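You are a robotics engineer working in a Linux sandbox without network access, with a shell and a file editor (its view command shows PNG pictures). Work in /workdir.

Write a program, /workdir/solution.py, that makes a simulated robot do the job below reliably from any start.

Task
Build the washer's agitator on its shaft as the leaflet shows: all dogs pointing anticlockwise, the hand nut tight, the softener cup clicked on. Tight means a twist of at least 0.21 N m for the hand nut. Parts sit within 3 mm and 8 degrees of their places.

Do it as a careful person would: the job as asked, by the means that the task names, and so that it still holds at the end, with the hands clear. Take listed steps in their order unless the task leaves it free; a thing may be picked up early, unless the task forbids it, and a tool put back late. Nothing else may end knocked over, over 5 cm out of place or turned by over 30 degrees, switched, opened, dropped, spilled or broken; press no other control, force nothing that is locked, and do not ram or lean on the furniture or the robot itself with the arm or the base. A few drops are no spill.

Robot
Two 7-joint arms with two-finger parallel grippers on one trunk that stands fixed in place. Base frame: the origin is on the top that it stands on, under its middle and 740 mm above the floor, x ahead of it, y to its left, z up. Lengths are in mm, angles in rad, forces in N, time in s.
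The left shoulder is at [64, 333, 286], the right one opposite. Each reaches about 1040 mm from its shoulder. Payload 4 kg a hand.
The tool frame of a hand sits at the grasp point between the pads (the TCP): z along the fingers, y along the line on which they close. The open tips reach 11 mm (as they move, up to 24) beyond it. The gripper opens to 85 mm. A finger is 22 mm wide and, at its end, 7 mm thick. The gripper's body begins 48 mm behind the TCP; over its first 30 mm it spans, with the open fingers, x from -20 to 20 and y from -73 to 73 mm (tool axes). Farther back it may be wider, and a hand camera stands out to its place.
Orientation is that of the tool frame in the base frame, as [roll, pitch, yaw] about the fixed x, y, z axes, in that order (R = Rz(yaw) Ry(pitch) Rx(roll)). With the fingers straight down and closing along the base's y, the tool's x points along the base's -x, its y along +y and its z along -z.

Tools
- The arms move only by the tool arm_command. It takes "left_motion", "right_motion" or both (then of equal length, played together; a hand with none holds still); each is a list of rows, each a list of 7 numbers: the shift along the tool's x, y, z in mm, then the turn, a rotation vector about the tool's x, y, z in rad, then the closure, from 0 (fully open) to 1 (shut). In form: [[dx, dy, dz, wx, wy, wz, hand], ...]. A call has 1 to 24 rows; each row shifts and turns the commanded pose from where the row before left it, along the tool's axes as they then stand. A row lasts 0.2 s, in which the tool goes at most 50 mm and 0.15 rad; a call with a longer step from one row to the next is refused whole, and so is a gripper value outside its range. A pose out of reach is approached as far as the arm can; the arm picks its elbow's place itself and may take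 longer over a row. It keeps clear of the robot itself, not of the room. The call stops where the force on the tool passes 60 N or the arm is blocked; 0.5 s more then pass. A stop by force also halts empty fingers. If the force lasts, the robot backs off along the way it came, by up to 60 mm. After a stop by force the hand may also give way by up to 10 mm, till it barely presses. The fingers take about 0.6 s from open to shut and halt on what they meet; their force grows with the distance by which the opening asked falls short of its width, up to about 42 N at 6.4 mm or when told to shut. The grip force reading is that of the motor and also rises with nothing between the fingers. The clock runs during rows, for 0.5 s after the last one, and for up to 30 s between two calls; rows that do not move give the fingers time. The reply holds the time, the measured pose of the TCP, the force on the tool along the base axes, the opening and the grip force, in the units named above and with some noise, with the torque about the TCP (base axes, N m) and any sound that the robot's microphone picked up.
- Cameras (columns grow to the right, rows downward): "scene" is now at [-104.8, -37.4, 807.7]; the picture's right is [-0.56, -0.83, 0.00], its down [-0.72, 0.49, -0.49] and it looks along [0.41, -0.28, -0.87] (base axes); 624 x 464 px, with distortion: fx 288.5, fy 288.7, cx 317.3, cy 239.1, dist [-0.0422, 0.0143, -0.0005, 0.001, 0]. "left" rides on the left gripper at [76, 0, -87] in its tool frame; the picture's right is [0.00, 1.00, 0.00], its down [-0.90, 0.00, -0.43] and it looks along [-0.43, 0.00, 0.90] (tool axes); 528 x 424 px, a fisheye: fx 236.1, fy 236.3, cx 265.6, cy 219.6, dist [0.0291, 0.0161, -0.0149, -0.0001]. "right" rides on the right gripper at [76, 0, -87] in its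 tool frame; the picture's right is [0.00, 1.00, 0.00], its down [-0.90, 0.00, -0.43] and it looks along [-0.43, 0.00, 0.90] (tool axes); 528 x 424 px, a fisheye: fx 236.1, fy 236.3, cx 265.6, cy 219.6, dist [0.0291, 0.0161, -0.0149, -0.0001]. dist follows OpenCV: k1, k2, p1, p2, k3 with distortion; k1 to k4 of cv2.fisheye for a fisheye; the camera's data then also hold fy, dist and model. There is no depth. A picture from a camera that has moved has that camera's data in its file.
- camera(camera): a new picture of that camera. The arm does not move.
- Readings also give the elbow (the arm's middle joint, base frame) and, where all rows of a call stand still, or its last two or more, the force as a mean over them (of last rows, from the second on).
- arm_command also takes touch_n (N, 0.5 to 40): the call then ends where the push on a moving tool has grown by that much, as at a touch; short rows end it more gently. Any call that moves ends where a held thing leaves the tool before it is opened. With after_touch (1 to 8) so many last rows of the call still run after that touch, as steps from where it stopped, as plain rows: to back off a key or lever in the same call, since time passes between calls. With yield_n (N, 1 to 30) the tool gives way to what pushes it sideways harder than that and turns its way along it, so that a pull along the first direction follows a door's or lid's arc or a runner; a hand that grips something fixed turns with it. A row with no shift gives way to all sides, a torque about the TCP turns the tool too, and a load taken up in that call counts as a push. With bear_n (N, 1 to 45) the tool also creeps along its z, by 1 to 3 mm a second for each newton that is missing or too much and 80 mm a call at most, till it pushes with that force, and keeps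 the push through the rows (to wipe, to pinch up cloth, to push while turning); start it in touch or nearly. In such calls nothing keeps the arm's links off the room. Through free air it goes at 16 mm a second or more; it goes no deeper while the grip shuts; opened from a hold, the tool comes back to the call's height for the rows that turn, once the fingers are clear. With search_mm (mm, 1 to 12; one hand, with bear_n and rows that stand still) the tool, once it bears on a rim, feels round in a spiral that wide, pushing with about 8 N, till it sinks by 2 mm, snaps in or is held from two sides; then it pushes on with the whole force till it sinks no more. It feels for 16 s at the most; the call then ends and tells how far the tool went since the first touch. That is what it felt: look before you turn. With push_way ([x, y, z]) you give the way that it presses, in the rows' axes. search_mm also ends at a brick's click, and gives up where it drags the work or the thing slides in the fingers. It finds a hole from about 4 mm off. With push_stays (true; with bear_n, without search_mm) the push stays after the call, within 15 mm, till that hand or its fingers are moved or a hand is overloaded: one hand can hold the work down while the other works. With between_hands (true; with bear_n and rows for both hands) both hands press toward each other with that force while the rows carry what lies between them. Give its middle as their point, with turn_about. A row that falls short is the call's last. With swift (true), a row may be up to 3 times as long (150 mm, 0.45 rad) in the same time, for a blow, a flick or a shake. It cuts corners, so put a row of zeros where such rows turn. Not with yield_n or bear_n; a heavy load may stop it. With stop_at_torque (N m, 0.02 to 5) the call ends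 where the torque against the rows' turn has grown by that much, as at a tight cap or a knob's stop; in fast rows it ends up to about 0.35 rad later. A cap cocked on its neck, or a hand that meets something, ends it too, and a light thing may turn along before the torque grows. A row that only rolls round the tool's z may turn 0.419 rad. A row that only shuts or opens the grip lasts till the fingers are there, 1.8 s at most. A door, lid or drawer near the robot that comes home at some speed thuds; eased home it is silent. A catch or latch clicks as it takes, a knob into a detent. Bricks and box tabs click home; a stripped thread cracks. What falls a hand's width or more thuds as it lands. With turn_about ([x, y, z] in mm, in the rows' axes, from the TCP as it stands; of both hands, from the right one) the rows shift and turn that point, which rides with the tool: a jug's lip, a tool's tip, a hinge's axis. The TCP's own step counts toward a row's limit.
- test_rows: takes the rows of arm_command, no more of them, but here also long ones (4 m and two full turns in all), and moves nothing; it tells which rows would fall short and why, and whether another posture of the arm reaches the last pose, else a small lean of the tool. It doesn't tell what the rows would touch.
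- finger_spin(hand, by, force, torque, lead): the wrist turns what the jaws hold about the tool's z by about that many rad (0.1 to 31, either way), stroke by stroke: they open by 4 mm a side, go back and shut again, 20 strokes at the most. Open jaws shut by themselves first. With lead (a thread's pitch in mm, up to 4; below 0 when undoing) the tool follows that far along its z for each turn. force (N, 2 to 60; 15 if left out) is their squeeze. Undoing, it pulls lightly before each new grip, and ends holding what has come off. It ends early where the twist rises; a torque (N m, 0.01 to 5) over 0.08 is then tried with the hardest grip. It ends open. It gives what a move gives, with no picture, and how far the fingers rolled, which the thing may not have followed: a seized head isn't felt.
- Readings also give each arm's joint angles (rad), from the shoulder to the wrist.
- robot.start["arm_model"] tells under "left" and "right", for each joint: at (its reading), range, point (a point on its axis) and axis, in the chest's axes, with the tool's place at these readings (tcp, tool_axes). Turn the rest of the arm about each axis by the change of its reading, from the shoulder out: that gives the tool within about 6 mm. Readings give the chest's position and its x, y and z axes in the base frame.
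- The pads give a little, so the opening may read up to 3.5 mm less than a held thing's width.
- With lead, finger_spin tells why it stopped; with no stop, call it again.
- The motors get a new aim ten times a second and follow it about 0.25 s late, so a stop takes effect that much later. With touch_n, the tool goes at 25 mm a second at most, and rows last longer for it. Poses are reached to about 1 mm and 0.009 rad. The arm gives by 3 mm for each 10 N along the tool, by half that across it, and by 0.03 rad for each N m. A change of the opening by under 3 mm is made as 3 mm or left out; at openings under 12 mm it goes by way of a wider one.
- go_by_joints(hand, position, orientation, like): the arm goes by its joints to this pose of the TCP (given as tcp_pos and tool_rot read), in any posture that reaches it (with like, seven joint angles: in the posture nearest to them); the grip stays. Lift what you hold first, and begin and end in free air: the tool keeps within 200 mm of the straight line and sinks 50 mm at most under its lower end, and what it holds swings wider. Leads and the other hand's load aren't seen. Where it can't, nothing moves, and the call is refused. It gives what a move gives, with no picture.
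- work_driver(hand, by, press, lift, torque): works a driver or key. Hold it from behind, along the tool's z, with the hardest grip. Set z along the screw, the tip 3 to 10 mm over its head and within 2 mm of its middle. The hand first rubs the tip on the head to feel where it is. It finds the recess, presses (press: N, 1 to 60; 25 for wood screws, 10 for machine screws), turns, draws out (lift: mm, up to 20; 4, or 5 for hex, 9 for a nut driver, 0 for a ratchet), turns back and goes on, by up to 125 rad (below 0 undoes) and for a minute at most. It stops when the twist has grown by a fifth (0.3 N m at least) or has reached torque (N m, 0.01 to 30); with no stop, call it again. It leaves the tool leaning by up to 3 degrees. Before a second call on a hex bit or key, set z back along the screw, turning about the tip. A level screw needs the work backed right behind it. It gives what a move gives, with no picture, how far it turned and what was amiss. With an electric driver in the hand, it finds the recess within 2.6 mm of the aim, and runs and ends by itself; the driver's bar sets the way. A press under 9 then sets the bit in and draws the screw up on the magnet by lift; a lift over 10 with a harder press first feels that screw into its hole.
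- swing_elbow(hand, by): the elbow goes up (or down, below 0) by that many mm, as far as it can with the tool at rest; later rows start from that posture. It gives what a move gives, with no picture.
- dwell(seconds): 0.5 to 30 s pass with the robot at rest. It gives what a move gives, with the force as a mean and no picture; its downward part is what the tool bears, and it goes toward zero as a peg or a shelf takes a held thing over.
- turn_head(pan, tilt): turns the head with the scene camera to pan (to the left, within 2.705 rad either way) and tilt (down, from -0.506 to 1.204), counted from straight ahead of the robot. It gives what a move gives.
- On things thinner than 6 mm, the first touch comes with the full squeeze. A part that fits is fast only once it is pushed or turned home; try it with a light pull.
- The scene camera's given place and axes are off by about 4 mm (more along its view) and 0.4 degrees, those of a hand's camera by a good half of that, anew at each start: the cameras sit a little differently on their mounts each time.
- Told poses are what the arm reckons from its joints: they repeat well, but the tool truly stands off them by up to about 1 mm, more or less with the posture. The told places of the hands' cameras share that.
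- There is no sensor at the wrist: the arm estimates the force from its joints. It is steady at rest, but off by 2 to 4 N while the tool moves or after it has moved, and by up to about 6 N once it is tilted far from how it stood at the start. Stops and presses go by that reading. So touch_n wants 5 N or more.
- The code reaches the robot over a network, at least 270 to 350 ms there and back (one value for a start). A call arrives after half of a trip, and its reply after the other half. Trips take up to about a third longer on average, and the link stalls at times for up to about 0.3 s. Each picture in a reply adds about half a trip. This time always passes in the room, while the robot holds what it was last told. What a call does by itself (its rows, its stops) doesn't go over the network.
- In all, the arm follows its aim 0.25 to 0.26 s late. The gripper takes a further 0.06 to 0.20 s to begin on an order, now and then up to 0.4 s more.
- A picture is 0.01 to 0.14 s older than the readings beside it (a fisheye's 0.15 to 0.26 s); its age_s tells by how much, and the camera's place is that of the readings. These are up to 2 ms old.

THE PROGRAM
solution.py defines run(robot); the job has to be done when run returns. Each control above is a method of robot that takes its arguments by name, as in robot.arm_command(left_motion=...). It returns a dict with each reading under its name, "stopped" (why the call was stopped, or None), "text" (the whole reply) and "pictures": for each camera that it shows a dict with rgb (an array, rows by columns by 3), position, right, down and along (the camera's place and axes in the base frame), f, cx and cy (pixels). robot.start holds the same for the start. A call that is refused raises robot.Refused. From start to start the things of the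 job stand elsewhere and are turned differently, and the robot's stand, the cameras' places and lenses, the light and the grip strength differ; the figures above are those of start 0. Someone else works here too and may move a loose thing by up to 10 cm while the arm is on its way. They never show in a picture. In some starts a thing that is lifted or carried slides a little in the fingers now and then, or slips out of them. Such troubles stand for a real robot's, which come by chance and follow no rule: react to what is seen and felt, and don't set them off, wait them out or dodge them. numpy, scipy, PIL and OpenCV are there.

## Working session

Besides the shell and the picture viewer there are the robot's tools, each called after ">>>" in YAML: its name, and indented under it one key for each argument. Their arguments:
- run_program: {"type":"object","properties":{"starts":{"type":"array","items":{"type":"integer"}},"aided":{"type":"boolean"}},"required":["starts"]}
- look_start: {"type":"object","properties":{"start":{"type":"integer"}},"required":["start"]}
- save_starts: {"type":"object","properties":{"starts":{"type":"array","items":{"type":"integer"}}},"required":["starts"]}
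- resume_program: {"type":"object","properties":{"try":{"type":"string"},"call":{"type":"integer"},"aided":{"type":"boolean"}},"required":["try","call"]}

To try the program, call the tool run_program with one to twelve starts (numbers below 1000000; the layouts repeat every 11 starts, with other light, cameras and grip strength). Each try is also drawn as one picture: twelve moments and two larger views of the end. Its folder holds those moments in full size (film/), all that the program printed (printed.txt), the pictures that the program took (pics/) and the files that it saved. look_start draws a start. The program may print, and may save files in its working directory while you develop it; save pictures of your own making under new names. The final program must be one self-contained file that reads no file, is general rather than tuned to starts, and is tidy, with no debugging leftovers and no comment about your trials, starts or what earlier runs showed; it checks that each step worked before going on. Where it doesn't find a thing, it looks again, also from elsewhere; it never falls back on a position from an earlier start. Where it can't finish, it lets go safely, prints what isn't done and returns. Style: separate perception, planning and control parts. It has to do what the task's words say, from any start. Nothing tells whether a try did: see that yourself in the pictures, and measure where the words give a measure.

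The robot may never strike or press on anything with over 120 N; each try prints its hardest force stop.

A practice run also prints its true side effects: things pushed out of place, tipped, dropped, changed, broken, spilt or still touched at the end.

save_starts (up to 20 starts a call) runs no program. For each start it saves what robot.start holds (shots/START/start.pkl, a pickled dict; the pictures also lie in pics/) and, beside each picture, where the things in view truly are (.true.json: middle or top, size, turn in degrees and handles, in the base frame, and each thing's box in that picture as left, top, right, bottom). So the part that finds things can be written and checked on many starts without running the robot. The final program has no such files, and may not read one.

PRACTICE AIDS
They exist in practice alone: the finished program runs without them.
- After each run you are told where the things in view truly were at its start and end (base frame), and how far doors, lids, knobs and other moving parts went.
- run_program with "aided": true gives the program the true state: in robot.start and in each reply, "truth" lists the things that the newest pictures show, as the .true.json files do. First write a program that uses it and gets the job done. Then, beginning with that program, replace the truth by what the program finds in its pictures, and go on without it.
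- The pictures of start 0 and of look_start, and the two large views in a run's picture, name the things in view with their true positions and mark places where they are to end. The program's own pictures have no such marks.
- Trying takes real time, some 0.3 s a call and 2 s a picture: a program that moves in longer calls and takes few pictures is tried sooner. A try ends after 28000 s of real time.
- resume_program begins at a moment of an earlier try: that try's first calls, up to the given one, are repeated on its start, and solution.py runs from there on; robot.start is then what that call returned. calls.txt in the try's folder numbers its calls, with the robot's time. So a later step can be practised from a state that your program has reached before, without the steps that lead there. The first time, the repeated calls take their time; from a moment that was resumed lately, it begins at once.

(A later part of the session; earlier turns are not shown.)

```bash
cd /workdir; ls; wc -l src/*; cat src/0_debug.py; cat src/1_geometry.py; cat src/2_parts.py
```

```text
dev
pics
runs
shots
solution.py
src
start0
tmp
    6 src/0_debug.py
  134 src/1_geometry.py
  235 src/2_parts.py
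  392 src/3_perception.py
  157 src/4_planning.py
  118 src/5_control.py
  346 src/6_job.py
 1388 total
def note(*words):
    with open("trace.txt", "a") as f: print(*words, file=f)
def trace(arm, tag=""):
    r = arm.reading; h = arm.side
    extra = [l for l in r['text'].split('\n') if not l.startswith(('left', 'right', 'chest', 'head', 't:', 'truth'))]
    note('   ', h[0], r['t'], r[h + '_tcp_pos'], r[h + '_tool_rot'], 'F', r[h + '_contact_force'], 'w', r[h + '_grip_width'], tag or '', *[e[:90] for e in extra])
"""Builds the washer's agitator on its shaft, in the leaflet's order.

The file has six sections: geometry, the parts' shapes, perception, planning, control and the job.
Lengths are in mm and angles in rad. A pose is a 4 x 4 matrix, in the base frame unless named otherwise.
"""
import math
from dataclasses import dataclass

import cv2
import numpy as np
from scipy.spatial.transform import Rotation

# ======================================================================================================
# Geometry
# ======================================================================================================

UP = np.array([0.0, 0.0, 1.0])
TURN = 2 * math.pi
DEG = math.pi / 180


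def pose_of(position=(0, 0, 0), rotvec=(0, 0, 0)):
    pose = np.eye(4)
    pose[:3, :3] = cv2.Rodrigues(np.array(rotvec, float))[0]
    pose[:3, 3] = position
    return pose


def pose_from_axes(position, axes):
    """The pose whose x, y and z axes are the given three, squared up."""
    u, _, vt = np.linalg.svd(np.array(axes, float).T)
    pose = pose_of(position)
    pose[:3, :3] = u @ vt
    return pose


def upright(x, y, z, yaw=0.0):
    return pose_of((x, y, z), (0, 0, yaw))


def tool_down(position, heading, lean=0.0):
    """Fingers down and the camera toward heading; a lean swings the wrist toward the camera's side."""
    return upright(*position, heading) @ pose_of(rotvec=(math.pi, 0, 0)) @ pose_of(rotvec=(0, -lean, 0))


def inverse(pose):
    return np.linalg.inv(pose)


def apply(pose, points):
    return np.asarray(points, float) @ pose[:3, :3].T + pose[:3, 3]


def shifted(pose, shift):
    return pose_of(shift) @ pose


def raised(pose, height):
    return shifted(pose, UP * height)


def nudged(pose, change, about):
    """pose after a shift change[:3] and a turn change[3:], both taken in the frame about."""
    return about @ pose_of(change[:3], change[3:6]) @ inverse(about) @ pose


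def yaw_of(pose):
    return math.atan2(pose[1, 0], pose[0, 0])


def tilt_of(pose):
    return math.acos(np.clip(pose[2, 2], -1, 1))


def turn_between(a, b):
    """Rotation vector from pose a to pose b, in a's axes."""
    return Rotation.from_matrix(a[:3, :3].T @ b[:3, :3]).as_rotvec()


def wrap(angle, period=TURN):
    return (angle + period / 2) % period - period / 2


def direction(angle):
    return np.array([math.cos(angle), math.sin(angle), 0.0])


def apart(a, b):
    """Level distance between two poses."""
    return float(np.hypot(*(a[:2, 3] - b[:2, 3])))


def circle(radius, count=48, centre=(0, 0)):
    angles = (np.arange(count) + 0.5) * TURN / count
    return np.c_[np.cos(angles), np.sin(angles)] * radius / math.cos(math.pi / count) + centre


def rectangle(x0, x1, y0, y1):
    return np.array([[x1, y0], [x1, y1], [x0, y1], [x0, y0]], float)


def square(half):
    return rectangle(-half, half, -half, half)


def side_normals(outline):
    """Outward normals of an anticlockwise outline's sides."""
    sides = np.roll(outline, -1, axis=0) - outline
    return np.c_[sides[:, 1], -sides[:, 0], np.zeros(len(sides))] / np.linalg.norm(sides, axis=1)[:, None]


class Prism:
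    """A convex outline drawn out along z."""

    def __init__(self, outline, low, high):
        self.outline, self.low, self.high = outline, low, high
        walls = side_normals(outline)
        self.normals = np.vstack([walls, UP, -UP])
        self.offsets = np.r_[(walls[:, :2] * outline).sum(1), high, -low]
        self.corners = np.vstack([np.c_[outline, np.full(len(outline), z)] for z in (low, high)])

    def crossed(self, eye, points, inset=0.4):
        """Whether each line from eye through a point meets the prism, and whether it does so first."""
        rate = (points - eye) @ self.normals.T
        rate[np.abs(rate) < 1e-9] = 1e-9
        at = (self.offsets - inset - self.normals @ eye) / rate
        enters = np.where(rate < 0, at, 0).max(1)
        met = enters < np.where(rate > 0, at, np.inf).min(1)
        return met, met & (enters < 1)


def cylinder(radius, low, high, count=48):
    return Prism(circle(radius, count), low, high)


# ======================================================================================================
# The parts' shapes. Each has its origin under the middle of its bore.
# ======================================================================================================

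# How the colour changes from outside an edge to inside it, as weights on red, green and blue.
LIGHT = np.array([0.58, 0.58, 0.58])
DARK = -LIGHT
BLUE = np.array([-0.7, 0.0, 0.7])
GREEN = np.array([-0.41, 0.82, -0.41])
ORANGE = np.array([0.8, -0.1, -0.6])
TAN = np.array([0.7, 0.1, -0.7])

# An OUTLINE shows against the background only, a LIP wherever it is a skyline, a MARK on its face.
OUTLINE, LIP, MARK = range(3)


def edge_rows(outline, z, cap, contrast, rule, count=56, wall=1):
    """Samples along an outline at height z: point, tangent, the two faces' normals, contrast, rule."""
    sides = np.roll(outline, -1, axis=0) - outline
    lengths = np.linalg.norm(sides, axis=1)
    rows = []
    for corner, side, length, normal in zip(outline, sides, lengths, side_normals(outline)):
        samples = max(1, round(count * length / lengths.sum()))
        margin = 0.08 if samples > 2 else 0.0
        for share in margin + (1 - 2 * margin) * (np.arange(samples) + 0.5) / samples:
            rows.append([*(corner + share * side), z, *side / length, 0, *UP * cap, *normal * wall,
                         *contrast, rule])
    return rows


def outline_edges(prism, contrast, count=56):
    rows = edge_rows(prism.outline, prism.high, 1, contrast, OUTLINE, count)
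    rows += edge_rows(prism.outline, prism.low, -1, contrast, OUTLINE, count)
    walls = side_normals(prism.outline)
    height = prism.high - prism.low
    samples = int(np.clip(height / np.ptp(prism.outline) * 12, 0, 8))
    for corner, before, after in zip(prism.outline, np.roll(walls, 1, axis=0), walls):
        for share in (np.arange(samples) + 0.5) / max(samples, 1):
            rows.append([*corner, prism.low + share * height, *UP, *before, *after, *contrast, OUTLINE])
    return rows


def mark_edges(outline, z, contrast, cap=1, count=24):
    return edge_rows(outline, z, cap, contrast, MARK, count)


def bore_edges(radius, low, high, contrast):
    return (edge_rows(circle(radius), high, 1, contrast, LIP, wall=-1)
            + edge_rows(circle(radius), low, -1, contrast, LIP, wall=-1))


class Shape:
    """The edges by which a thing is known in a picture, and the solids that hide some of them."""

    def __init__(self, rows, solids=()):
        table = np.array(rows, float)
        self.points, self.tangents, self.face_a, self.face_b, self.contrast = (
            table[:, i:i + 3] for i in range(0, 15, 3))
        self.rule = table[:, 15]
        self.outward = self.face_b + self.face_a * (self.rule != MARK)[:, None]
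        self.solids = solids

    def seen_from(self, eye):
        sight = eye - self.points
        front_a, front_b = (sight * self.face_a).sum(1), (sight * self.face_b).sum(1)
        facing = front_a > 0.2 * np.linalg.norm(sight, axis=1)
        seen = np.flatnonzero(np.where(self.rule == MARK, facing, front_a * front_b < 0))
        for solid in self.solids:
            backed, hidden = solid.crossed(eye, self.points[seen])
            seen = seen[~np.where(self.rule[seen] == OUTLINE, backed, hidden)]
        return seen


@dataclass(frozen=True, eq=False)
class Part:
    name: str
    shape: Shape
    bulk: tuple         # prisms that enclose it
    colour: str
    spot: tuple         # as a spot in a picture: inner radius, outer radius, height
    symmetry: int       # like positions in a full turn; 0 for a round part
    width: float        # between the pads
    opening: float      # of the fingers on the way to it
    tips: tuple         # heights of the finger tips on it, the best first
    entry: float        # its height where it meets its guide
    guided: float       # the height from which it may be let go
    seat: float         # its height in the finished agitator
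    rim: float = 0.0    # distance of the grip from its axis

    @property
    def corners(self):
        return np.vstack([prism.corners for prism in self.bulk])

    @property
    def height(self):
        return max(prism.high for prism in self.bulk)

    @property
    def radius(self):
        return float(np.hypot(*self.corners[:, :2].T).max())

    @property
    def middle(self):
        return (self.corners.min(0) + self.corners.max(0)) / 2


PLATE_HALF, PLATE_TOP = 125.0, 12.0
SHOULDER, SHAFT_TOP = 193.5, 231.0
PIN_CIRCLE, PIN_TOP = 31.2, 199.0
THREAD_PITCH, THREAD_START = 1.25, 225.4


def plate_shape():
    slab = Prism(square(PLATE_HALF - 0.3), 0, PLATE_TOP - 0.3)
    rows = outline_edges(slab, BLUE, 100)
    for corner in square(110):
        rows += mark_edges(circle(4.3, 10, corner), PLATE_TOP + 0.5, -BLUE, count=10)
    return Shape(rows, [slab])


def base_part():
    skirt, column = cylinder(105.2, 0, 4, 72), cylinder(21.5, 4, 165)
    rows = outline_edges(skirt, LIGHT) + outline_edges(column, LIGHT)
    rows += mark_edges(square(6.3), 165, DARK, count=32) + mark_edges(square(6.3), 0, DARK, -1)
    bulk = tuple(cylinder(radius, 0, top, 16) for radius, top in ((105, 32), (85, 50), (58, 68), (34, 80), (22, 165)))
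    return Part("vaned base", Shape(rows, [skirt, column, cylinder(70, 4, 45, 16)]), bulk, "white", (0, 100, 8), 4,
                width=43, opening=66, tips=(152,), entry=SHAFT_TOP, guided=17, seat=PLATE_TOP)


def ring_part():
    rows = outline_edges(cylinder(29, 0, 8), DARK) + bore_edges(22.7, 0, 8, DARK)
    return Part("thrust ring", Shape(rows), (cylinder(29, 0, 8, 16),), "dark", (22, 30, 4), 0,
                width=57, opening=72, tips=(2,), entry=177, guided=171, seat=89)


def auger_part():
    drum, flight = cylinder(46.8, 0, 94), cylinder(63, 8, 68, 24)
    rows = outline_edges(drum, LIGHT) + mark_edges(circle(46.7), 94, LIGHT) + mark_edges(circle(42.8), 94, DARK)
    return Part("auger", Shape(rows, [drum, flight]), (cylinder(64, 0, 70, 16), cylinder(47, 0, 94, 16)),
                "white", (0, 58, 50), 0, width=4.5, opening=20, tips=(76,), entry=177, guided=103, seat=97, rim=44.7)


def cam_part():
    disc, hub = cylinder(41.3, 0, 5.8), cylinder(12, 5.8, 24.5)
    rows = outline_edges(disc, TAN) + outline_edges(hub, TAN)
    rows += mark_edges(square(6.3), 24.5, DARK, count=32) + mark_edges(square(6.3), 0, DARK, -1)
    rib = rectangle(20.8, 24, -4, 19.6)
    for _ in range(4):
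        rib = rib[:, ::-1] * (-1, 1)
        rows += mark_edges(rib, 10.8, LIGHT, count=14)
    return Part("drive cam", Shape(rows, [disc, hub]), (cylinder(41.3, 0, 6, 16), cylinder(34, 0, 24.5, 16)),
                "tan", (0, 40, 6), 4, width=24, opening=35, tips=(13.5,), entry=SHAFT_TOP, guided=189, seat=177)


def dog_part():
    head = [6.55 * direction(angle)[:2] for angle in np.linspace(166 * DEG, 369 * DEG, 15)]
    body = Prism(np.array(head + [(3.0, 21.1), (-2.1, 18.0)]), 0, 18)
    rows = outline_edges(body, ORANGE)
    rows += mark_edges(circle(2.8, 16), 18, DARK, count=16) + mark_edges(circle(2.8, 16), 0, DARK, -1, 16)
    return Part("dog", Shape(rows, [body]), (body,), "orange", (0, 9, 10), 1,
                width=13, opening=25, tips=(10, 13.5), entry=PIN_TOP, guided=191, seat=183)


def retainer_part():
    disc, hub = cylinder(37.9, 0, 3.5), cylinder(12, 3.5, 16)
    rows = outline_edges(disc, GREEN) + outline_edges(hub, GREEN)
    rows += mark_edges(circle(4.4, 20), 16, DARK, count=20) + mark_edges(circle(4.4, 20), 0, DARK, -1, 20)
    return Part("retainer", Shape(rows, [disc, hub]), (cylinder(38, 0, 4, 16), cylinder(12, 0, 16, 16)),
                "green", (0, 36, 4), 0, width=24, opening=38, tips=(5.5,), entry=SHAFT_TOP, guided=222, seat=201.5)


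def nut_part():
    body = cylinder(16, 4, 17)
    rows = outline_edges(body, DARK) + mark_edges(circle(4.4, 20), 17, DARK, count=20)
    return Part("hand nut", Shape(rows, [body]), (cylinder(16, 0, 17, 16),), "dark", (0, 15, 10), 0,
                width=31, opening=46, tips=(4, 8), entry=SHAFT_TOP, guided=227.5, seat=217.5)


def cup_part():
    wall, knob = cylinder(51, 0, 77.5), cylinder(18, 77.5, 97)
    rows = outline_edges(wall, BLUE) + outline_edges(knob, BLUE)
    rows += mark_edges(circle(47.8), 77.5, DARK) + mark_edges(circle(16.3), 97, LIGHT)
    return Part("softener cup", Shape(rows, [wall, knob]), (cylinder(51, 0, 78, 16), cylinder(18, 0, 97, 16)),
                "blue", (0, 48, 45), 0, width=36, opening=52, tips=(76,), entry=191, guided=188, seat=184)


PLATE = plate_shape()
SHAFT = Shape(mark_edges(square(6), SHOULDER, -BLUE, count=32))
BASE, RING, AUGER, CAM = base_part(), ring_part(), auger_part(), cam_part()
DOG, RETAINER, NUT, CUP = dog_part(), retainer_part(), nut_part(), cup_part()
LEAFLET_ORDER = (BASE, RING, AUGER, CAM, DOG, DOG, DOG, DOG, RETAINER, NUT, CUP)


@dataclass(eq=False)
class Thing:
    """A part at a pose; merit tells how well a picture bore it out."""
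    part: Part
    pose: np.ndarray
    merit: float = 1.0
    seen_from: float = 0.0      # the camera's distance

    @property
    def credit(self):
        return self.merit - self.seen_from / 1000

    @property
    def middle(self):
        return apply(self.pose, self.part.middle)

    def blocks(self):
        return [apply(self.pose, prism.corners) for prism in self.part.bulk]


def finger_reach(width):
    """How far the finger tips stand beyond the TCP at an opening."""
    return math.sqrt(57.5 ** 2 - (width / 2 - 5.7) ** 2) - 33.0


def hand_blocks(width):
    """The fingers, their links and the palm as convex blocks of corners in the tool frame."""
    pad, tip = width / 2, finger_reach(width)
    finger = (11, [(pad, tip), (pad + 7, tip), (pad + 14, tip - 38), (pad, tip - 38)])
    links = (19, [(pad - 1, tip - 38), (pad + 24, tip - 32), (pad + 36, -50), (45, -80), (4, -56)])
    blocks = [np.array([(x, side * y, z) for x in (-half, half) for y, z in profile])
              for half, profile in (finger, links) for side in (-1, 1)]
    return blocks + [Prism(rectangle(-20, 20, -40, 40), -80, -48).corners]


ARM_FOOT = {"left": (60.0, 330.0), "right": (60.0, -330.0)}
ROBOT_BLOCKS = [prism.corners for prism in (
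    cylinder(54, 0, 70, 16), Prism(rectangle(-125, 70, -32, 32), 0, 118), Prism(rectangle(-125, 22, -28, 28), 0, 700),
    *(Prism(circle(50, 16, foot), 0, 240) for foot in ARM_FOOT.values()),
    *(Prism(circle(70, 16, foot), 235, 335) for foot in ARM_FOOT.values()))]
```

```bash
cd /workdir; cat src/3_perception.py
```

```text
# ======================================================================================================
# Perception
# ======================================================================================================

TABLE_AREA = (-260, 560, -900, 600)     # x and y limits of the search for parts
MAP_STEP = 2.5
EDGE_CONTRAST = 5.0


class Lens:
    """A camera's pose and its mapping of points to pixels."""

    def __init__(self, picture, pose):
        self.picture, self.pose = picture, pose
        self.eye = pose[:3, 3]

    def project(self, points):
        picture = self.picture
        x, y, z = np.moveaxis((points - self.eye) @ self.pose[:3, :3], -1, 0)
        off_axis = np.maximum(np.hypot(x, y), 1e-9)
        angle = np.arctan2(off_axis, z)
        k = picture["dist"]
        if picture["model"] == "fisheye":
            a2 = np.minimum(angle, 1.2) ** 2
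            scale = angle * (1 + a2 * (k[0] + a2 * (k[1] + a2 * (k[2] + a2 * k[3])))) / off_axis
            u, v = x * scale, y * scale
        else:
            scale = np.tan(np.minimum(angle, 1.1)) / off_axis
            x, y = x * scale, y * scale
            r2 = x * x + y * y
            radial = 1 + r2 * (k[0] + r2 * (k[1] + r2 * k[4]))
            u = x * radial + 2 * k[2] * x * y + k[3] * (r2 + 2 * x * x)
            v = y * radial + 2 * k[3] * x * y + k[2] * (r2 + 2 * y * y)
        return np.stack([picture["cx"] + picture["f"] * u, picture["cy"] + picture["fy"] * v], -1)

    def remounted(self, change):
        return Lens(self.picture, self.pose @ pose_of(change[:3], change[3:6]))


def sample(image, pixels):
    pixels = pixels.astype(np.float32)
    return cv2.remap(image, pixels[..., 0], pixels[..., 1], cv2.INTER_LINEAR)


def table_grid(z, step=MAP_STEP):
    x, y = np.meshgrid(np.arange(*TABLE_AREA[:2], step), np.arange(*TABLE_AREA[2:], step))
    return np.stack([x, y, np.full_like(x, z)], -1).astype(np.float32)


class View:
    """One picture, with the lens that took it and the pixels in which the hand is not in the way."""

    def __init__(self, picture, mount, gains=None, tool=None, width=None):
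        told = pose_from_axes(picture["position"], [picture[axis] for axis in ("right", "down", "along")])
        self.lens = Lens(picture, told).remounted(mount)
        self.tool = tool
        raw = np.asarray(picture["rgb"], np.float32)
        self.free = np.zeros(raw.shape[:2], np.uint8)
        self.free[4:-4, 4:-4] = 1
        if picture["model"] == "fisheye":
            rows, columns = np.indices(self.free.shape)
            self.free[np.hypot(columns - picture["cx"], rows - picture["cy"]) > 1.1 * picture["f"]] = 0
        if tool is not None:
            self.free &= 1 - self.covered([apply(tool, block) for block in hand_blocks(width)], 2)
        self.gains = gains
        if gains is None:
            grey = self.table_colour(raw)
            self.gains = grey.mean() / grey
        self.rgb = raw * self.gains.astype(np.float32)

    def covered(self, blocks, margin=0):
        """Mask of the pixels that show any of the convex blocks."""
        mask = np.zeros_like(self.free)
        shares = np.linspace(0, 1, 7)[:, None, None]
        for corners in blocks:
            ends = np.roll(corners, len(corners) // 2, axis=0)
            pixels = self.lens.project(corners + shares * (ends - corners)).reshape(-1, 2)
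            cv2.fillConvexPoly(mask, cv2.convexHull(pixels.round().astype(np.int32)), 1)
        return cv2.dilate(mask, np.ones((2 * margin + 1,) * 2, np.uint8))

    def table_colour(self, rgb):
        """The commonest near-grey colour where the table top lies."""
        grid = table_grid(0, 10.0)
        pixels = self.lens.project(grid[(grid[..., 0] > -100) & (grid[..., 0] < 380)])[None]
        colours = np.log(sample(rgb, pixels)[sample(self.free, pixels) > 0] + 4)
        grey = np.full(3, np.median(colours[:, 1]))
        for window in (0.2, 0.12, 0.07, 0.05):
            off = colours - grey
            near = (np.abs(off[:, ::2] - off[:, 1:2]).max(1) < window) & (np.abs(off[:, 1]) < 0.2 + 2 * window)
            if near.sum() > 20:
                grey = np.median(colours[near], 0)
        return np.exp(grey)

    def colour_maps(self):
        """How much each pixel looks like each colour, from 0 to 1."""
        logs = np.log((cv2.GaussianBlur(self.rgb, (0, 0), 0.7) + 4) / self.table_colour(self.rgb))
        light = logs[..., 1].astype(np.float32)
        red, blue = logs[..., 0] - light, logs[..., 2] - light
        warmth = red - blue
        level = np.clip(light * 80 + 128, 0, 255).astype(np.uint8)
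        around = (cv2.medianBlur(level, 2 * int(30 * 240 / max(self.lens.eye[2], 150)) + 11) - 128.0) / 80

        def rise(value, start, end):
            return np.clip((value - start) / (end - start), 0, 1).astype(np.float32)

        plain = rise(np.abs(warmth - 0.05), 0.33, 0.2) * rise(np.abs(red + blue), 0.45, 0.3)
        plate = rise(warmth, -0.12, -0.26)
        return {"orange": rise(warmth, 0.45, 0.8) * rise(red, 0.2, 0.4),
                "green": rise(-red - blue, 0.25, 0.55) * rise(red, -0.05, -0.2),
                "blue": rise(warmth, -0.3, -0.55),
                "plate": plate,
                "tan": rise(warmth, 0.14, 0.26) * rise(light, 0.0, 0.18) * rise(red, 0.4, 0.3),
                "white": plain * rise(light, 0.02, 0.25),
                "dark": plain * rise(light - np.minimum(around, 0.1), -0.08, -0.35),
                "top": np.maximum(rise(np.abs(warmth), 0.2, 0.12) * rise(np.abs(light + 0.15), 0.6, 0.4), plate)}


class Trace:
    """The edges of a shape that a view can see at a pose: their pixels and outward normals."""

    def __init__(self, view, shape, pose, lens=None, blockers=()):
        lens = lens or view.lens
        seen = shape.seen_from(apply(inverse(pose), lens.eye))
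        for solid, place in blockers:
            to_solid = inverse(place)
            seen = seen[~solid.crossed(apply(to_solid, lens.eye), apply(to_solid @ pose, shape.points[seen]))[1]]
        self.possible = max(len(seen), 1)
        if len(seen):
            seen = seen[sample(view.free, lens.project(apply(pose, shape.points[seen]))[None])[0] > 0]
        self.view, self.points, self.contrast, self.rule = view, shape.points[seen], shape.contrast[seen], shape.rule[seen]
        self.pixels = lens.project(apply(pose, self.points))
        along = lens.project(apply(pose, self.points + 0.2 * shape.tangents[seen])) - self.pixels
        outward = lens.project(apply(pose, self.points + 0.2 * shape.outward[seen])) - self.pixels
        self.along = along / np.maximum(np.linalg.norm(along, axis=1, keepdims=True), 1e-9)
        self.normals = self.along[:, ::-1] * (1, -1)
        self.normals *= np.sign((self.normals * outward).sum(1))[:, None]

    def __len__(self):
        return len(self.points)

    def steps(self, pixels, half=1.0):
        """The expected kind of contrast across each edge, at several pixels for each."""
        across = half * self.normals[:, None]
        change = sample(self.view.rgb, pixels - across) - sample(self.view.rgb, pixels + across)
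        return np.einsum("nsk,nk->ns", change, self.contrast)

    def match(self, span):
        """Each edge's distance along its normal to the step in the picture; nan where there is none."""
        if not len(self):
            return np.zeros(0)
        offsets = np.arange(-span - 0.5, span + 0.51, 0.25)
        line = self.pixels[:, None] + offsets[:, None] * self.normals[:, None]
        steps = sum(self.steps(line + k * self.along[:, None]) for k in (-0.8, 0, 0.8)) / 3
        steps = cv2.GaussianBlur(steps, (9, 1), 1.5, borderType=cv2.BORDER_REPLICATE)
        before, here, after = steps[:, :-2], steps[:, 1:-1], steps[:, 2:]
        peaks = (here >= before) & (here > after) & (here > EDGE_CONTRAST)
        best = np.argmax(peaks * here * np.exp(-0.5 * (offsets[1:-1] / span) ** 2), axis=1)
        pick = np.arange(len(best)), best
        fine = 0.125 * (after - before)[pick] / np.maximum((2 * here - before - after)[pick], 1e-6)
        return np.where(peaks[pick], offsets[best + 1] + fine, np.nan)

    def support(self, within=0.9):
        """The share of the edges that the picture shows where they should be."""
        return float((np.abs(self.match(2.0)) < within).sum() / max(len(self), 0.5 * self.possible))


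def align(layout, spreads, spans=(4, 2.5, 1.5), blockers=()):
    """The parameters with which layout(parameters), a list of (view, lens, shape, pose), fits the pictures.

    spreads are the parameters' likely sizes; one of zero is held.
    """
    spreads = np.array(spreads, float)
    loose = np.flatnonzero(spreads)
    values = np.zeros(len(spreads))
    for span in spans:
        targets = []
        for view, lens, shape, pose in layout(values):
            trace = Trace(view, shape, pose, lens, blockers)
            offsets = trace.match(span)
            found = ~np.isnan(offsets)
            pixels = trace.pixels + offsets[:, None] * trace.normals
            targets.append((trace.points[found], pixels[found], trace.normals[found]))

        def misses(trial):
            return np.concatenate([((lens.project(apply(pose, points)) - pixels) * normals).sum(1)
                                   for (_, lens, _, pose), (points, pixels, normals) in zip(layout(trial), targets)])

        miss = misses(values)
        slopes = np.stack([(misses(values + 0.01 * spreads * (np.arange(len(values)) == i)) - miss) * 100
                           for i in loose], 1)
        so_far, step = values[loose] / spreads[loose], np.zeros(len(loose))
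        for scale in np.geomspace(span / 2, max(0.3, span / 6), 6):
            weighted = slopes.T / (1 + ((miss + slopes @ step) / scale) ** 2)
            step = np.linalg.solve(weighted @ slopes + np.eye(len(loose)), -weighted @ miss - so_far)
        values[loose] += step * spreads[loose]
    return values


def refine(view, shape, pose, spreads, about=None, spans=(4, 2.5, 1.5), blockers=()):
    """The pose near the given one that fits the view, and its support."""
    about = pose_of(pose[:3, 3]) if about is None else about
    change = align(lambda values: [(view, view.lens, shape, nudged(pose, values, about))], spreads, spans, blockers)
    pose = nudged(pose, change, about)
    return pose, Trace(view, shape, pose, blockers=blockers).support()


def scan(view, shape, poses, reach, blockers=()):
    """Tries each pose at level shifts up to reach; gives (score, pose) for each, the best first."""
    results = []
    for pose in poses:
        trace = Trace(view, shape, pose, blockers=blockers)
        if len(trace) < 8:
            continue
        places = apply(pose, trace.points)
        per_mm = np.stack([view.lens.project(places + axis) - trace.pixels for axis in np.eye(3)[:2]], 1)
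        count = int(np.clip(reach * np.abs(per_mm).max((1, 2)).mean() / 1.3, 2, 14))
        shifts = (np.indices((2 * count + 1,) * 2).reshape(2, -1).T - count) * reach / count
        steps = trace.steps(trace.pixels[:, None] + shifts @ per_mm, 1.5)
        scores = np.tanh(np.maximum(steps, -5) / 25).sum(0) / max(len(trace), 0.5 * trace.possible)
        results.append((float(scores.max()), shifted(pose, (*shifts[scores.argmax()], 0))))
    return sorted(results, key=lambda result: -result[0])


def yaw_choices(part):
    return {0: [0.0], 4: np.arange(10) * TURN / 40, 1: np.arange(24) * TURN / 24}[part.symmetry]


def level_spreads(part, shift):
    return shift, shift, 0, 0, 0, 0.2 if part.symmetry else 0


def locate(view, part, middle, reach):
    """The part standing on the table with its middle within reach of the given place, or None."""
    poses = [upright(*middle[:2], 0, yaw) @ pose_of(-part.middle * (1, 1, 0)) for yaw in yaw_choices(part)]
    things = [Thing(part, *refine(view, part.shape, pose, level_spreads(part, 5), spans=(3, 2, 1.5)))
              for _, pose in scan(view, part.shape, poses, reach)[:2]]
    return max(things, key=lambda thing: thing.merit, default=None)


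def spots(view, colour, ground, usable, spot, count):
    """Places on the table where a spot of the colour lies on bare top, the clearest first."""
    inner, outer, z = spot
    grid = table_grid(z, MAP_STEP * (2 if outer > 45 else 1))
    step = grid[0, 1, 0] - grid[0, 0, 0]
    pixels = view.lens.project(grid)
    usable = sample(usable.astype(np.float32), pixels)
    size = int((1.3 * outer + 18) / step)
    distance = np.hypot(*(np.indices((2 * size + 1,) * 2) - size)) * step
    inside, outside = (distance >= inner) & (distance <= outer), (distance > 1.15 * outer + 8) & (distance < size * step)
    outside |= distance < inner - 8

    def mean(image, where):
        kernel = where.astype(np.float32) / where.sum()
        return cv2.filter2D(image * usable, -1, kernel) / np.maximum(cv2.filter2D(usable, -1, kernel), 0.6)

    colour = sample(colour, pixels)
    score = (mean(colour, inside) - mean(colour, outside)) * (mean(sample(ground, pixels), outside) > 0.25)
    found = []
    while len(found) < count and score.max() > 0.22:
        row, column = np.unravel_index(score.argmax(), score.shape)
        found.append(grid[row, column].astype(float))
        cv2.circle(score, (int(column), int(row)), int(max(outer, 18) / step), 0, -1)
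    return found


def colour_share(view, colour, thing):
    """How much of the colour the picture has just inside the thing's outline."""
    trace = Trace(view, thing.part.shape, thing.pose)
    inside = (trace.pixels - 1.5 * trace.normals)[trace.rule != MARK]
    return float(sample(colour, inside[None]).mean()) if len(inside) else 0.0


def find_parts(view, wanted, known_blocks):
    """The loose parts of the wanted kinds that the view shows; known_blocks are left out of the search."""
    maps = view.colour_maps()
    usable = view.free & (1 - view.covered(known_blocks, 1))
    found = []
    for part in sorted(set(wanted), key=lambda part: -part.height * part.radius):
        count, mine = wanted.count(part), []
        for middle in spots(view, maps[part.colour], maps["top"], usable, part.spot, count + 2):
            thing = locate(view, part, middle, 6 + 0.3 * part.height)
            if thing and thing.merit > 0.55 and colour_share(view, maps[part.colour], thing) > 0.3:
                mine.append(thing)
        for thing in sorted(mine, key=lambda thing: -thing.merit):
            if count and all(np.linalg.norm(thing.middle - other.middle) > 10 for other in found):
                found.append(thing)
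                usable = usable & (1 - view.covered(thing.blocks()))
                count -= 1
    return found


def find_plate(view):
    """The pose of the plate under the shaft and its support, or None."""
    maps = view.colour_maps()
    results = []
    for middle in spots(view, maps["plate"], maps["top"], view.free, (0, PLATE_HALF, PLATE_TOP), 2):
        poses = [upright(*middle[:2], 0, yaw) for yaw in np.arange(-45, 45, 3) * DEG]
        for _, pose in scan(view, PLATE, poses, 30)[:1]:
            results.append(refine(view, PLATE, pose, (8, 8, 0, 0, 0, 0.05), spans=(6, 4, 2)))
    return max(results, key=lambda result: result[1], default=None)


def calibrate(views, plate):
    """From views of the plate and down the shaft: the camera's error on its mount and the shaft's pose."""
    plate_about = pose_of(plate[:3, 3])

    def layout(values, with_shaft):
        place = nudged(plate, (*values[6:8], 0, 0, 0, values[8]), plate_about)
        items = [(view, view.lens.remounted(values), PLATE, place) for view in views]
        return items + [(view, lens, SHAFT, shifted(place, (*values[9:11], 0))) for view, lens, _, _ in items
                        if with_shaft and apart(lens.pose, place) < 90]

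    spreads = (3, 3, 4, 0.006, 0.006, 0.006, 5, 5, 0.02)
    rough = np.r_[align(lambda values: layout(values, False), spreads, (6, 4, 2.5)), 0, 0]
    values = rough + align(lambda values: layout(rough + values, True), (*spreads, 1.5, 1.5), (3, 2, 1.5))
    items = layout(values, True)
    support = np.median([Trace(view, shape, pose, lens).support() for view, lens, shape, pose in items])
    return values[:6], items[-1][3], float(support)



def fit_on_table(view, thing, reach):
    """A closer fit of a part that should stand near where it was seen, or None if it does not."""
    part = thing.part
    fits = [Thing(part, *refine(view, part.shape, thing.pose, level_spreads(part, 3)))]
    if fits[0].merit < 0.85:
        fits.append(locate(view, part, thing.middle, reach))
    best = max(filter(None, fits), key=lambda fit: fit.merit)
    return best if best.merit > 0.5 else None


def fit_in_hand(view, part, grip):
    """The pose in the tool frame of a held part that may have slid along the pads, and its support."""
    pose, support = refine(view, part.shape, view.tool @ grip, (4, 0.3, 4, 0.01, 0.12, 0.02), about=view.tool,
                           spans=(6, 4, 2.5, 1.5))
    return inverse(view.tool) @ pose, support


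def fit_on_shaft(view, part, seat, mounted):
    """The part as it sits at its seat or has stuck above it."""
    blockers = [(solid, thing.pose) for thing in mounted for solid in thing.part.shape.solids]
    poses = [raised(seat, height) for height in np.arange(0, part.entry - part.seat + 3, 3.0)]
    spreads = 0.7, 0.7, 3, 0, 0, 0.1 if part.symmetry else 0
    fits = [Thing(part, *refine(view, part.shape, pose, spreads, spans=(3, 2, 1.5), blockers=blockers))
            for pose in [seat] + [pose for _, pose in scan(view, part.shape, poses, 1.0, blockers)[:2]]]
    return max(fits, key=lambda fit: fit.merit)


class Bench:
    """What is known of the table: the shaft, the loose parts and the mounted ones."""

    def __init__(self):
        self.shaft = None
        self.loose, self.mounted = [], []
        self.places_seen = []

    @property
    def due(self):
        return list(LEAFLET_ORDER[len(self.mounted):])

    @property
    def missing(self):
        sure = [thing.part for thing in self.loose if thing.merit > 0.7]
        return [part for part in set(self.due) if sure.count(part) < self.due.count(part)]

    def standing_blocks(self):
        blocks = ROBOT_BLOCKS + [apply(self.shaft, cylinder(9, 0, SHAFT_TOP, 8).corners)]
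        return blocks + [block for thing in self.mounted for block in thing.blocks()]

    def blocks(self, but=None):
        plate = apply(self.shaft, Prism(square(PLATE_HALF), 0, PLATE_TOP).corners)
        loose = [block for thing in self.loose if thing is not but for block in thing.blocks()]
        return self.standing_blocks() + [plate] + loose

    def gone(self, view, thing):
        """Whether the view has a free sight of the thing's place and does not show it there."""
        trace = Trace(view, thing.part.shape, thing.pose)
        if len(trace) < 0.7 * trace.possible:
            return False
        hidden = view.covered([block for block in self.blocks(but=thing) if block[:, 2].max() > PLATE_TOP])
        return sample(hidden, trace.pixels[None]).mean() < 0.3 and not fit_on_table(view, thing, 10)

    def update(self, view):
        """Takes in the loose parts that the view shows and forgets those that have gone."""
        for thing in find_parts(view, self.due, self.standing_blocks()):
            thing.seen_from = float(np.linalg.norm(thing.middle - view.lens.eye))
            rivals = [other for other in self.loose if np.linalg.norm((other.middle - thing.middle)[:2]) < 14]
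            if all(thing.credit > other.credit or self.gone(view, other) for other in rivals):
                self.loose = [other for other in self.loose if other not in rivals] + [thing]
                self.places_seen += [thing.middle] * (thing.merit > 0.8)
        self.loose = [thing for thing in self.loose if not self.gone(view, thing)]
```

```bash
cd /workdir; cat src/4_planning.py; cat src/5_control.py
```

```text
# ======================================================================================================
# Planning
# ======================================================================================================

BUILDER, HELPER = "right", "left"       # the one arm mounts every part; the other fetches what it can't reach
CARRY_HEIGHTS = (265.0, 200.0)          # of the lowest point of hand and load on the way; the higher if in reach
LOOK_HEIGHT = 100.0                     # of the hand over its grasp when it takes the last look
LEAST_CLEARANCE, GOOD_CLEARANCE = 1.2, 8.0


class Linkage:
    """An arm's joints. Its plain posture has the elbow up, in the upright plane through shoulder and wrist."""

    def __init__(self, start, side):
        model = start["arm_model"][side]
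        chest = pose_from_axes(start["chest position"], start["chest axes"])
        self.zero, self.limits = np.array(model["at"]), np.array(model["range"])
        self.points, self.axes = apply(chest, model["point"]), np.array(model["axis"]) @ chest[:3, :3].T
        self.tool = chest @ pose_from_axes(model["tcp"], model["tool_axes"])
        self.foot = self.points[0] * (1, 1, 0)

    def bearing(self, position):
        return math.atan2(position[1] - self.foot[1], position[0] - self.foot[0])

    def forward(self, angles):
        """The tool's pose and how it changes with each joint."""
        chain, points, axes = np.eye(4), [], []
        for point, axis, turn in zip(self.points, self.axes, angles - self.zero):
            points.append(apply(chain, point))
            axes.append(chain[:3, :3] @ axis)
            chain = chain @ pose_of(point, axis * turn) @ pose_of(-point)
        tool = chain @ self.tool
        return tool, np.hstack([np.cross(axes, tool[:3, 3] - points) / 300, axes]).T

    def posture(self, pose):
        """The joint angles of the plain posture for a tool pose, or None if it is out of reach."""
        sense, bearing = np.sign(self.axes[0, 2]), self.bearing(pose[:3, 3])
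        angles = np.array([sense * bearing, 0.3, 0, 1.6, 0, 1.25, sense * wrap(yaw_of(pose) - bearing)])
        for _ in range(25):
            tool, slopes = self.forward(angles)
            miss = np.r_[(pose[:3, 3] - tool[:3, 3]) / 300, tool[:3, :3] @ turn_between(tool, pose)]
            if np.linalg.norm(miss) < 1e-3:
                inside = (angles > self.limits[:, 0] + 0.06) & (angles < self.limits[:, 1] - 0.06)
                return angles if inside.all() and angles[3] > 0.3 else None
            slopes[:, 2] = 0
            step = slopes.T @ np.linalg.solve(slopes @ slopes.T + 1e-4 * np.eye(6), miss)
            angles = angles + step * min(1.0, 0.4 / np.abs(step).max())
        return None

    def overhead(self, pose, hang):
        """The pose over the given one at which to travel with a load that hangs so far under the TCP."""
        poses = (raised(pose, height + hang - pose[2, 3]) for height in CARRY_HEIGHTS)
        return next((pose for pose in poses if self.posture(pose) is not None), None)


def hand_points(width):
    """Points on the outside of the fingers, the palm, the camera and the wrist, in the tool frame."""
    blocks = hand_blocks(width) + [Prism(rectangle(40, 100, -24, 24), -125, -68).corners,
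                                   cylinder(48, -300, -80, 8).corners]
    return np.vstack([(corners[:, None] + share * (corners - corners[:, None])).reshape(-1, 3)
                      for corners in blocks for share in (0.25, 0.5)]).round(1)


class Obstacle:
    """The upright convex column in which a block stands."""

    def __init__(self, corners):
        self.outline = cv2.convexHull(corners[:, :2].astype(np.float32))[:, 0].astype(float)
        self.walls = side_normals(self.outline)[:, :2]
        self.offsets = (self.walls * self.outline).sum(1)
        self.top = corners[:, 2].max()

    def gaps(self, points):
        return np.maximum((points[:, :2] @ self.walls.T - self.offsets).max(1), points[:, 2] - self.top)


def clearance(points, obstacles):
    return min(float(obstacle.gaps(points).min()) for obstacle in obstacles)


@dataclass(eq=False)
class Grasp:
    thing: Thing
    side: str
    tool: np.ndarray
    cost: float
    opening: float
    for_mounting: bool      # or else only to set the part down in a better place

    def like(self, other):
        return (self.side == other.side and apart(self.thing.pose, other.thing.pose) < 3
                and np.linalg.norm(turn_between(self.tool, other.tool)) < 0.3)


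def grasp_poses(thing, lean):
    """(tool pose, cost) for the ways to take a part that stands on the table."""
    part = thing.part
    headings = yaw_of(thing.pose) + np.array([90, 270]) * DEG if part is DOG else np.arange(0, 360, 15) * DEG
    for heading in headings:
        for rank, tips in enumerate(part.tips):
            for across in {part.rim, -part.rim}:
                tool = tool_down(thing.pose[:3, 3] + UP * (tips + 11 * math.sin(abs(lean))), heading, lean)
                yield tool @ pose_of((0, across, -finger_reach(part.width))), 4 * rank + 10 * abs(lean)


def plan_grasps(thing, obstacles, linkages, mountable):
    """The grasps of a part that are clear and in reach, the best first."""
    for side, leans in ((BUILDER, (0,)), (HELPER, (0,)), (BUILDER, (-0.35, 0.35)), (HELPER, (-0.35, 0.35))):
        linkage, grasps = linkages[side], []
        for slack, opening in enumerate((thing.part.opening, thing.part.width + 7)):
            points = np.unique(hand_points(opening), axis=0)
            for lean in leans:
                for tool, cost in grasp_poses(thing, lean):
                    gap = clearance(apply(tool, points), obstacles)
                    twist = abs(wrap(yaw_of(tool) - linkage.bearing(tool[:3, 3])))
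                    direct = side == BUILDER and not lean and mountable(inverse(tool) @ thing.pose)
                    cost += 2 * slack + twist + 1.5 * max(GOOD_CLEARANCE - gap, 0) + 30 * (not direct)
                    if gap > LEAST_CLEARANCE:
                        grasps.append(Grasp(thing, side, tool, cost, opening, direct))
        for grasp in sorted(grasps, key=lambda grasp: grasp.cost):
            if linkage.posture(grasp.tool) is not None and linkage.overhead(grasp.tool, grasp.tool[2, 3]) is not None:
                yield grasp


def seat_choices(part, shaft, pins):
    """The poses that the part may have in the agitator, about the shaft's or a free pin's pose."""
    if part is DOG:
        return [raised(pin, part.seat) for pin in pins]
    count = part.symmetry or 72
    return [shaft @ upright(0, 0, part.seat, k * TURN / count) for k in range(count)]


def plan_seat(grip, seats, linkage):
    """The seat that a part held with the grip reaches with the wrist least twisted, or None."""
    def twist(seat):
        return abs(wrap(yaw_of(seat @ inverse(grip)) - linkage.bearing(seat[:3, 3])))

    seat = min(seats, key=twist)
    return seat if twist(seat) < 135 * DEG else None


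def staging_pose(tool, linkage):
    """Where to begin the way in to a pose over the shaft: straight out from the shoulder."""
    offset = (tool[:3, 3] - linkage.foot) * (1, 1, 0)
    return shifted(tool, offset * max(245 / np.linalg.norm(offset) - 1, 0))


def free_places(part, obstacles, proven_table, linkages):
    """Places to set a part down at, clear of everything and in easy reach of both arms, the best first."""
    places = table_grid(0, 20.0).reshape(-1, 3).astype(float)
    gaps = np.min([obstacle.gaps(places) for obstacle in obstacles], 0) - part.radius
    reach = np.array([np.linalg.norm(places - linkage.foot, axis=1) for linkage in linkages.values()])
    inside = (places[:, :2] @ proven_table.walls.T - proven_table.offsets).max(1) < -0.5 * part.radius
    good = inside & (gaps > 12) & (reach.min(0) > 280) & (reach.max(0) < 580) & (places[:, 0] > 150)
    return places[good][np.argsort(-np.minimum(gaps, 70)[good] + 0.02 * reach.max(0)[good])]


# ======================================================================================================
# Control
# ======================================================================================================

TOUCH = 8.0
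OPENINGS = (0, 8.9, 12.9, 17, 34.4, 51.1, 68.5, 85), (1, 0.9, 0.85, 0.8, 0.6, 0.4, 0.2, 0)


class Setback(Exception):
    """A step did not work; it may be tried again."""


class Arm:
    """One arm with its gripper and camera."""

    def __init__(self, robot, side):
        self.robot, self.side, self.reading = robot, side, robot.start
        self.linkage = Linkage(robot.start, side)
        self.aim = self.pose
        self.closure = float(np.interp(self.width, *OPENINGS))
        self.mount, self.gains = np.zeros(6), None

    @property
    def pose(self):
        return pose_of(self.reading[f"{self.side}_tcp_pos"],
                       Rotation.from_euler("xyz", self.reading[f"{self.side}_tool_rot"]).as_rotvec())

    @property
    def width(self):
        return self.reading[f"{self.side}_grip_width"]

    @property
    def force(self):
        return np.array(self.reading[f"{self.side}_contact_force"])

    def send(self, rows, **options):
        rows = [[*map(float, row), self.closure] for row in rows]
        self.reading = self.robot.arm_command(**{f"{self.side}_motion": rows}, **options)
        trace(self, options)
        return not self.reading["stopped"]

    def move(self, target, step=45.0, **options):
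        """Goes straight to the target; tells whether it got there without a stop."""
        start = self.aim
        shift, turn = target[:3, 3] - start[:3, 3], turn_between(start, target)
        count = max(1, math.ceil(np.linalg.norm(shift) / step), math.ceil(np.linalg.norm(turn) / 0.14))
        rows = [[*(shift / count) @ (start @ pose_of(rotvec=turn * i / count))[:3, :3], *turn / count]
                for i in range(count)]
        if all(self.send(rows[i:i + 24], **options) for i in range(0, count, 24)):
            self.aim = target
            return np.linalg.norm(self.pose[:3, 3] - target[:3, 3]) < 8
        self.aim = self.pose
        if "row's line" in self.reading["text"]:
            share = np.clip((self.pose[:3, 3] - start[:3, 3]) @ shift / max(shift @ shift, 1e-9), 0, 1)
            self.aim = shifted(start, share * shift) @ pose_of(rotvec=share * turn)
        return False

    def go(self, target, step=45.0):
        if not self.move(target, step):
            raise Setback("the arm did not get where it was sent")

    def lower(self, depth, step=4.0, touch=TOUCH):
        """Goes straight down till it touches; tells whether the way was free."""
        return self.move(raised(self.aim, -depth), step, touch_n=touch)

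    def rise_to(self, height, step=45.0):
        return self.move(raised(self.aim, max(height - self.aim[2, 3], 0)), step)

    def settle(self, target, point=(0, 0, 0), within=0.35):
        """In free air: brings a point that rides with the tool to where the target pose would have it."""
        for _ in range(6):
            miss = apply(target, point) - apply(self.pose, point)
            if np.hypot(*miss[:2]) < within and abs(miss[2]) < 2 * within:
                return
            if np.linalg.norm(miss) > 6 or np.linalg.norm(self.force) > 14:
                raise Setback("something is in the hand's way")
            self.go(shifted(self.aim, 0.8 * miss))

    def travel(self, target):
        """Goes by the joints to the target, in the plain posture."""
        posture = self.linkage.posture(target)
        if posture is None:
            raise Setback("a pose is out of reach")
        try:
            self.reading = self.robot.go_by_joints(
                hand=self.side, position=target[:3, 3].tolist(), like=posture.tolist(),
                orientation=Rotation.from_matrix(target[:3, :3]).as_euler("xyz").tolist())
        except self.robot.Refused as refusal:
            raise Setback(f"a pose was refused: {refusal}") from refusal
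        trace(self, "joints")
        self.aim = self.pose if self.reading["stopped"] else target
        if self.reading["stopped"]:
            raise Setback("the arm was stopped on its way")

    def set_opening(self, width):
        self.closure = float(np.interp(width, *OPENINGS))
        self.send([np.zeros(6)] * 2)

    def press(self, force, seconds, **options):
        """Pushes along the fingers with a steady force."""
        self.send([np.zeros(6)] * round(seconds / 0.2), bear_n=force, **options)
        self.aim = shifted(self.aim, self.pose[:3, 3] - self.aim[:3, 3])

    def spin(self, angle, torque):
        """Screws down what is between the fingers; gives how far they rolled and whether the torque was reached."""
        self.reading = self.robot.finger_spin(hand=self.side, by=angle, force=20, torque=torque, lead=THREAD_PITCH)
        trace(self, "spin")
        self.aim, self.closure = self.pose, float(np.interp(self.width, *OPENINGS))
        return self.reading["fingers rolled"], "torque" in (self.reading["stopped"] or "")

    def look(self):
        self.reading = self.robot.dwell(seconds=0.5)
        picture = self.robot.camera(camera=self.side)["pictures"][self.side]
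        view = View(picture, self.mount, self.gains, self.pose, self.width)
        self.gains = view.gains
        return view
```

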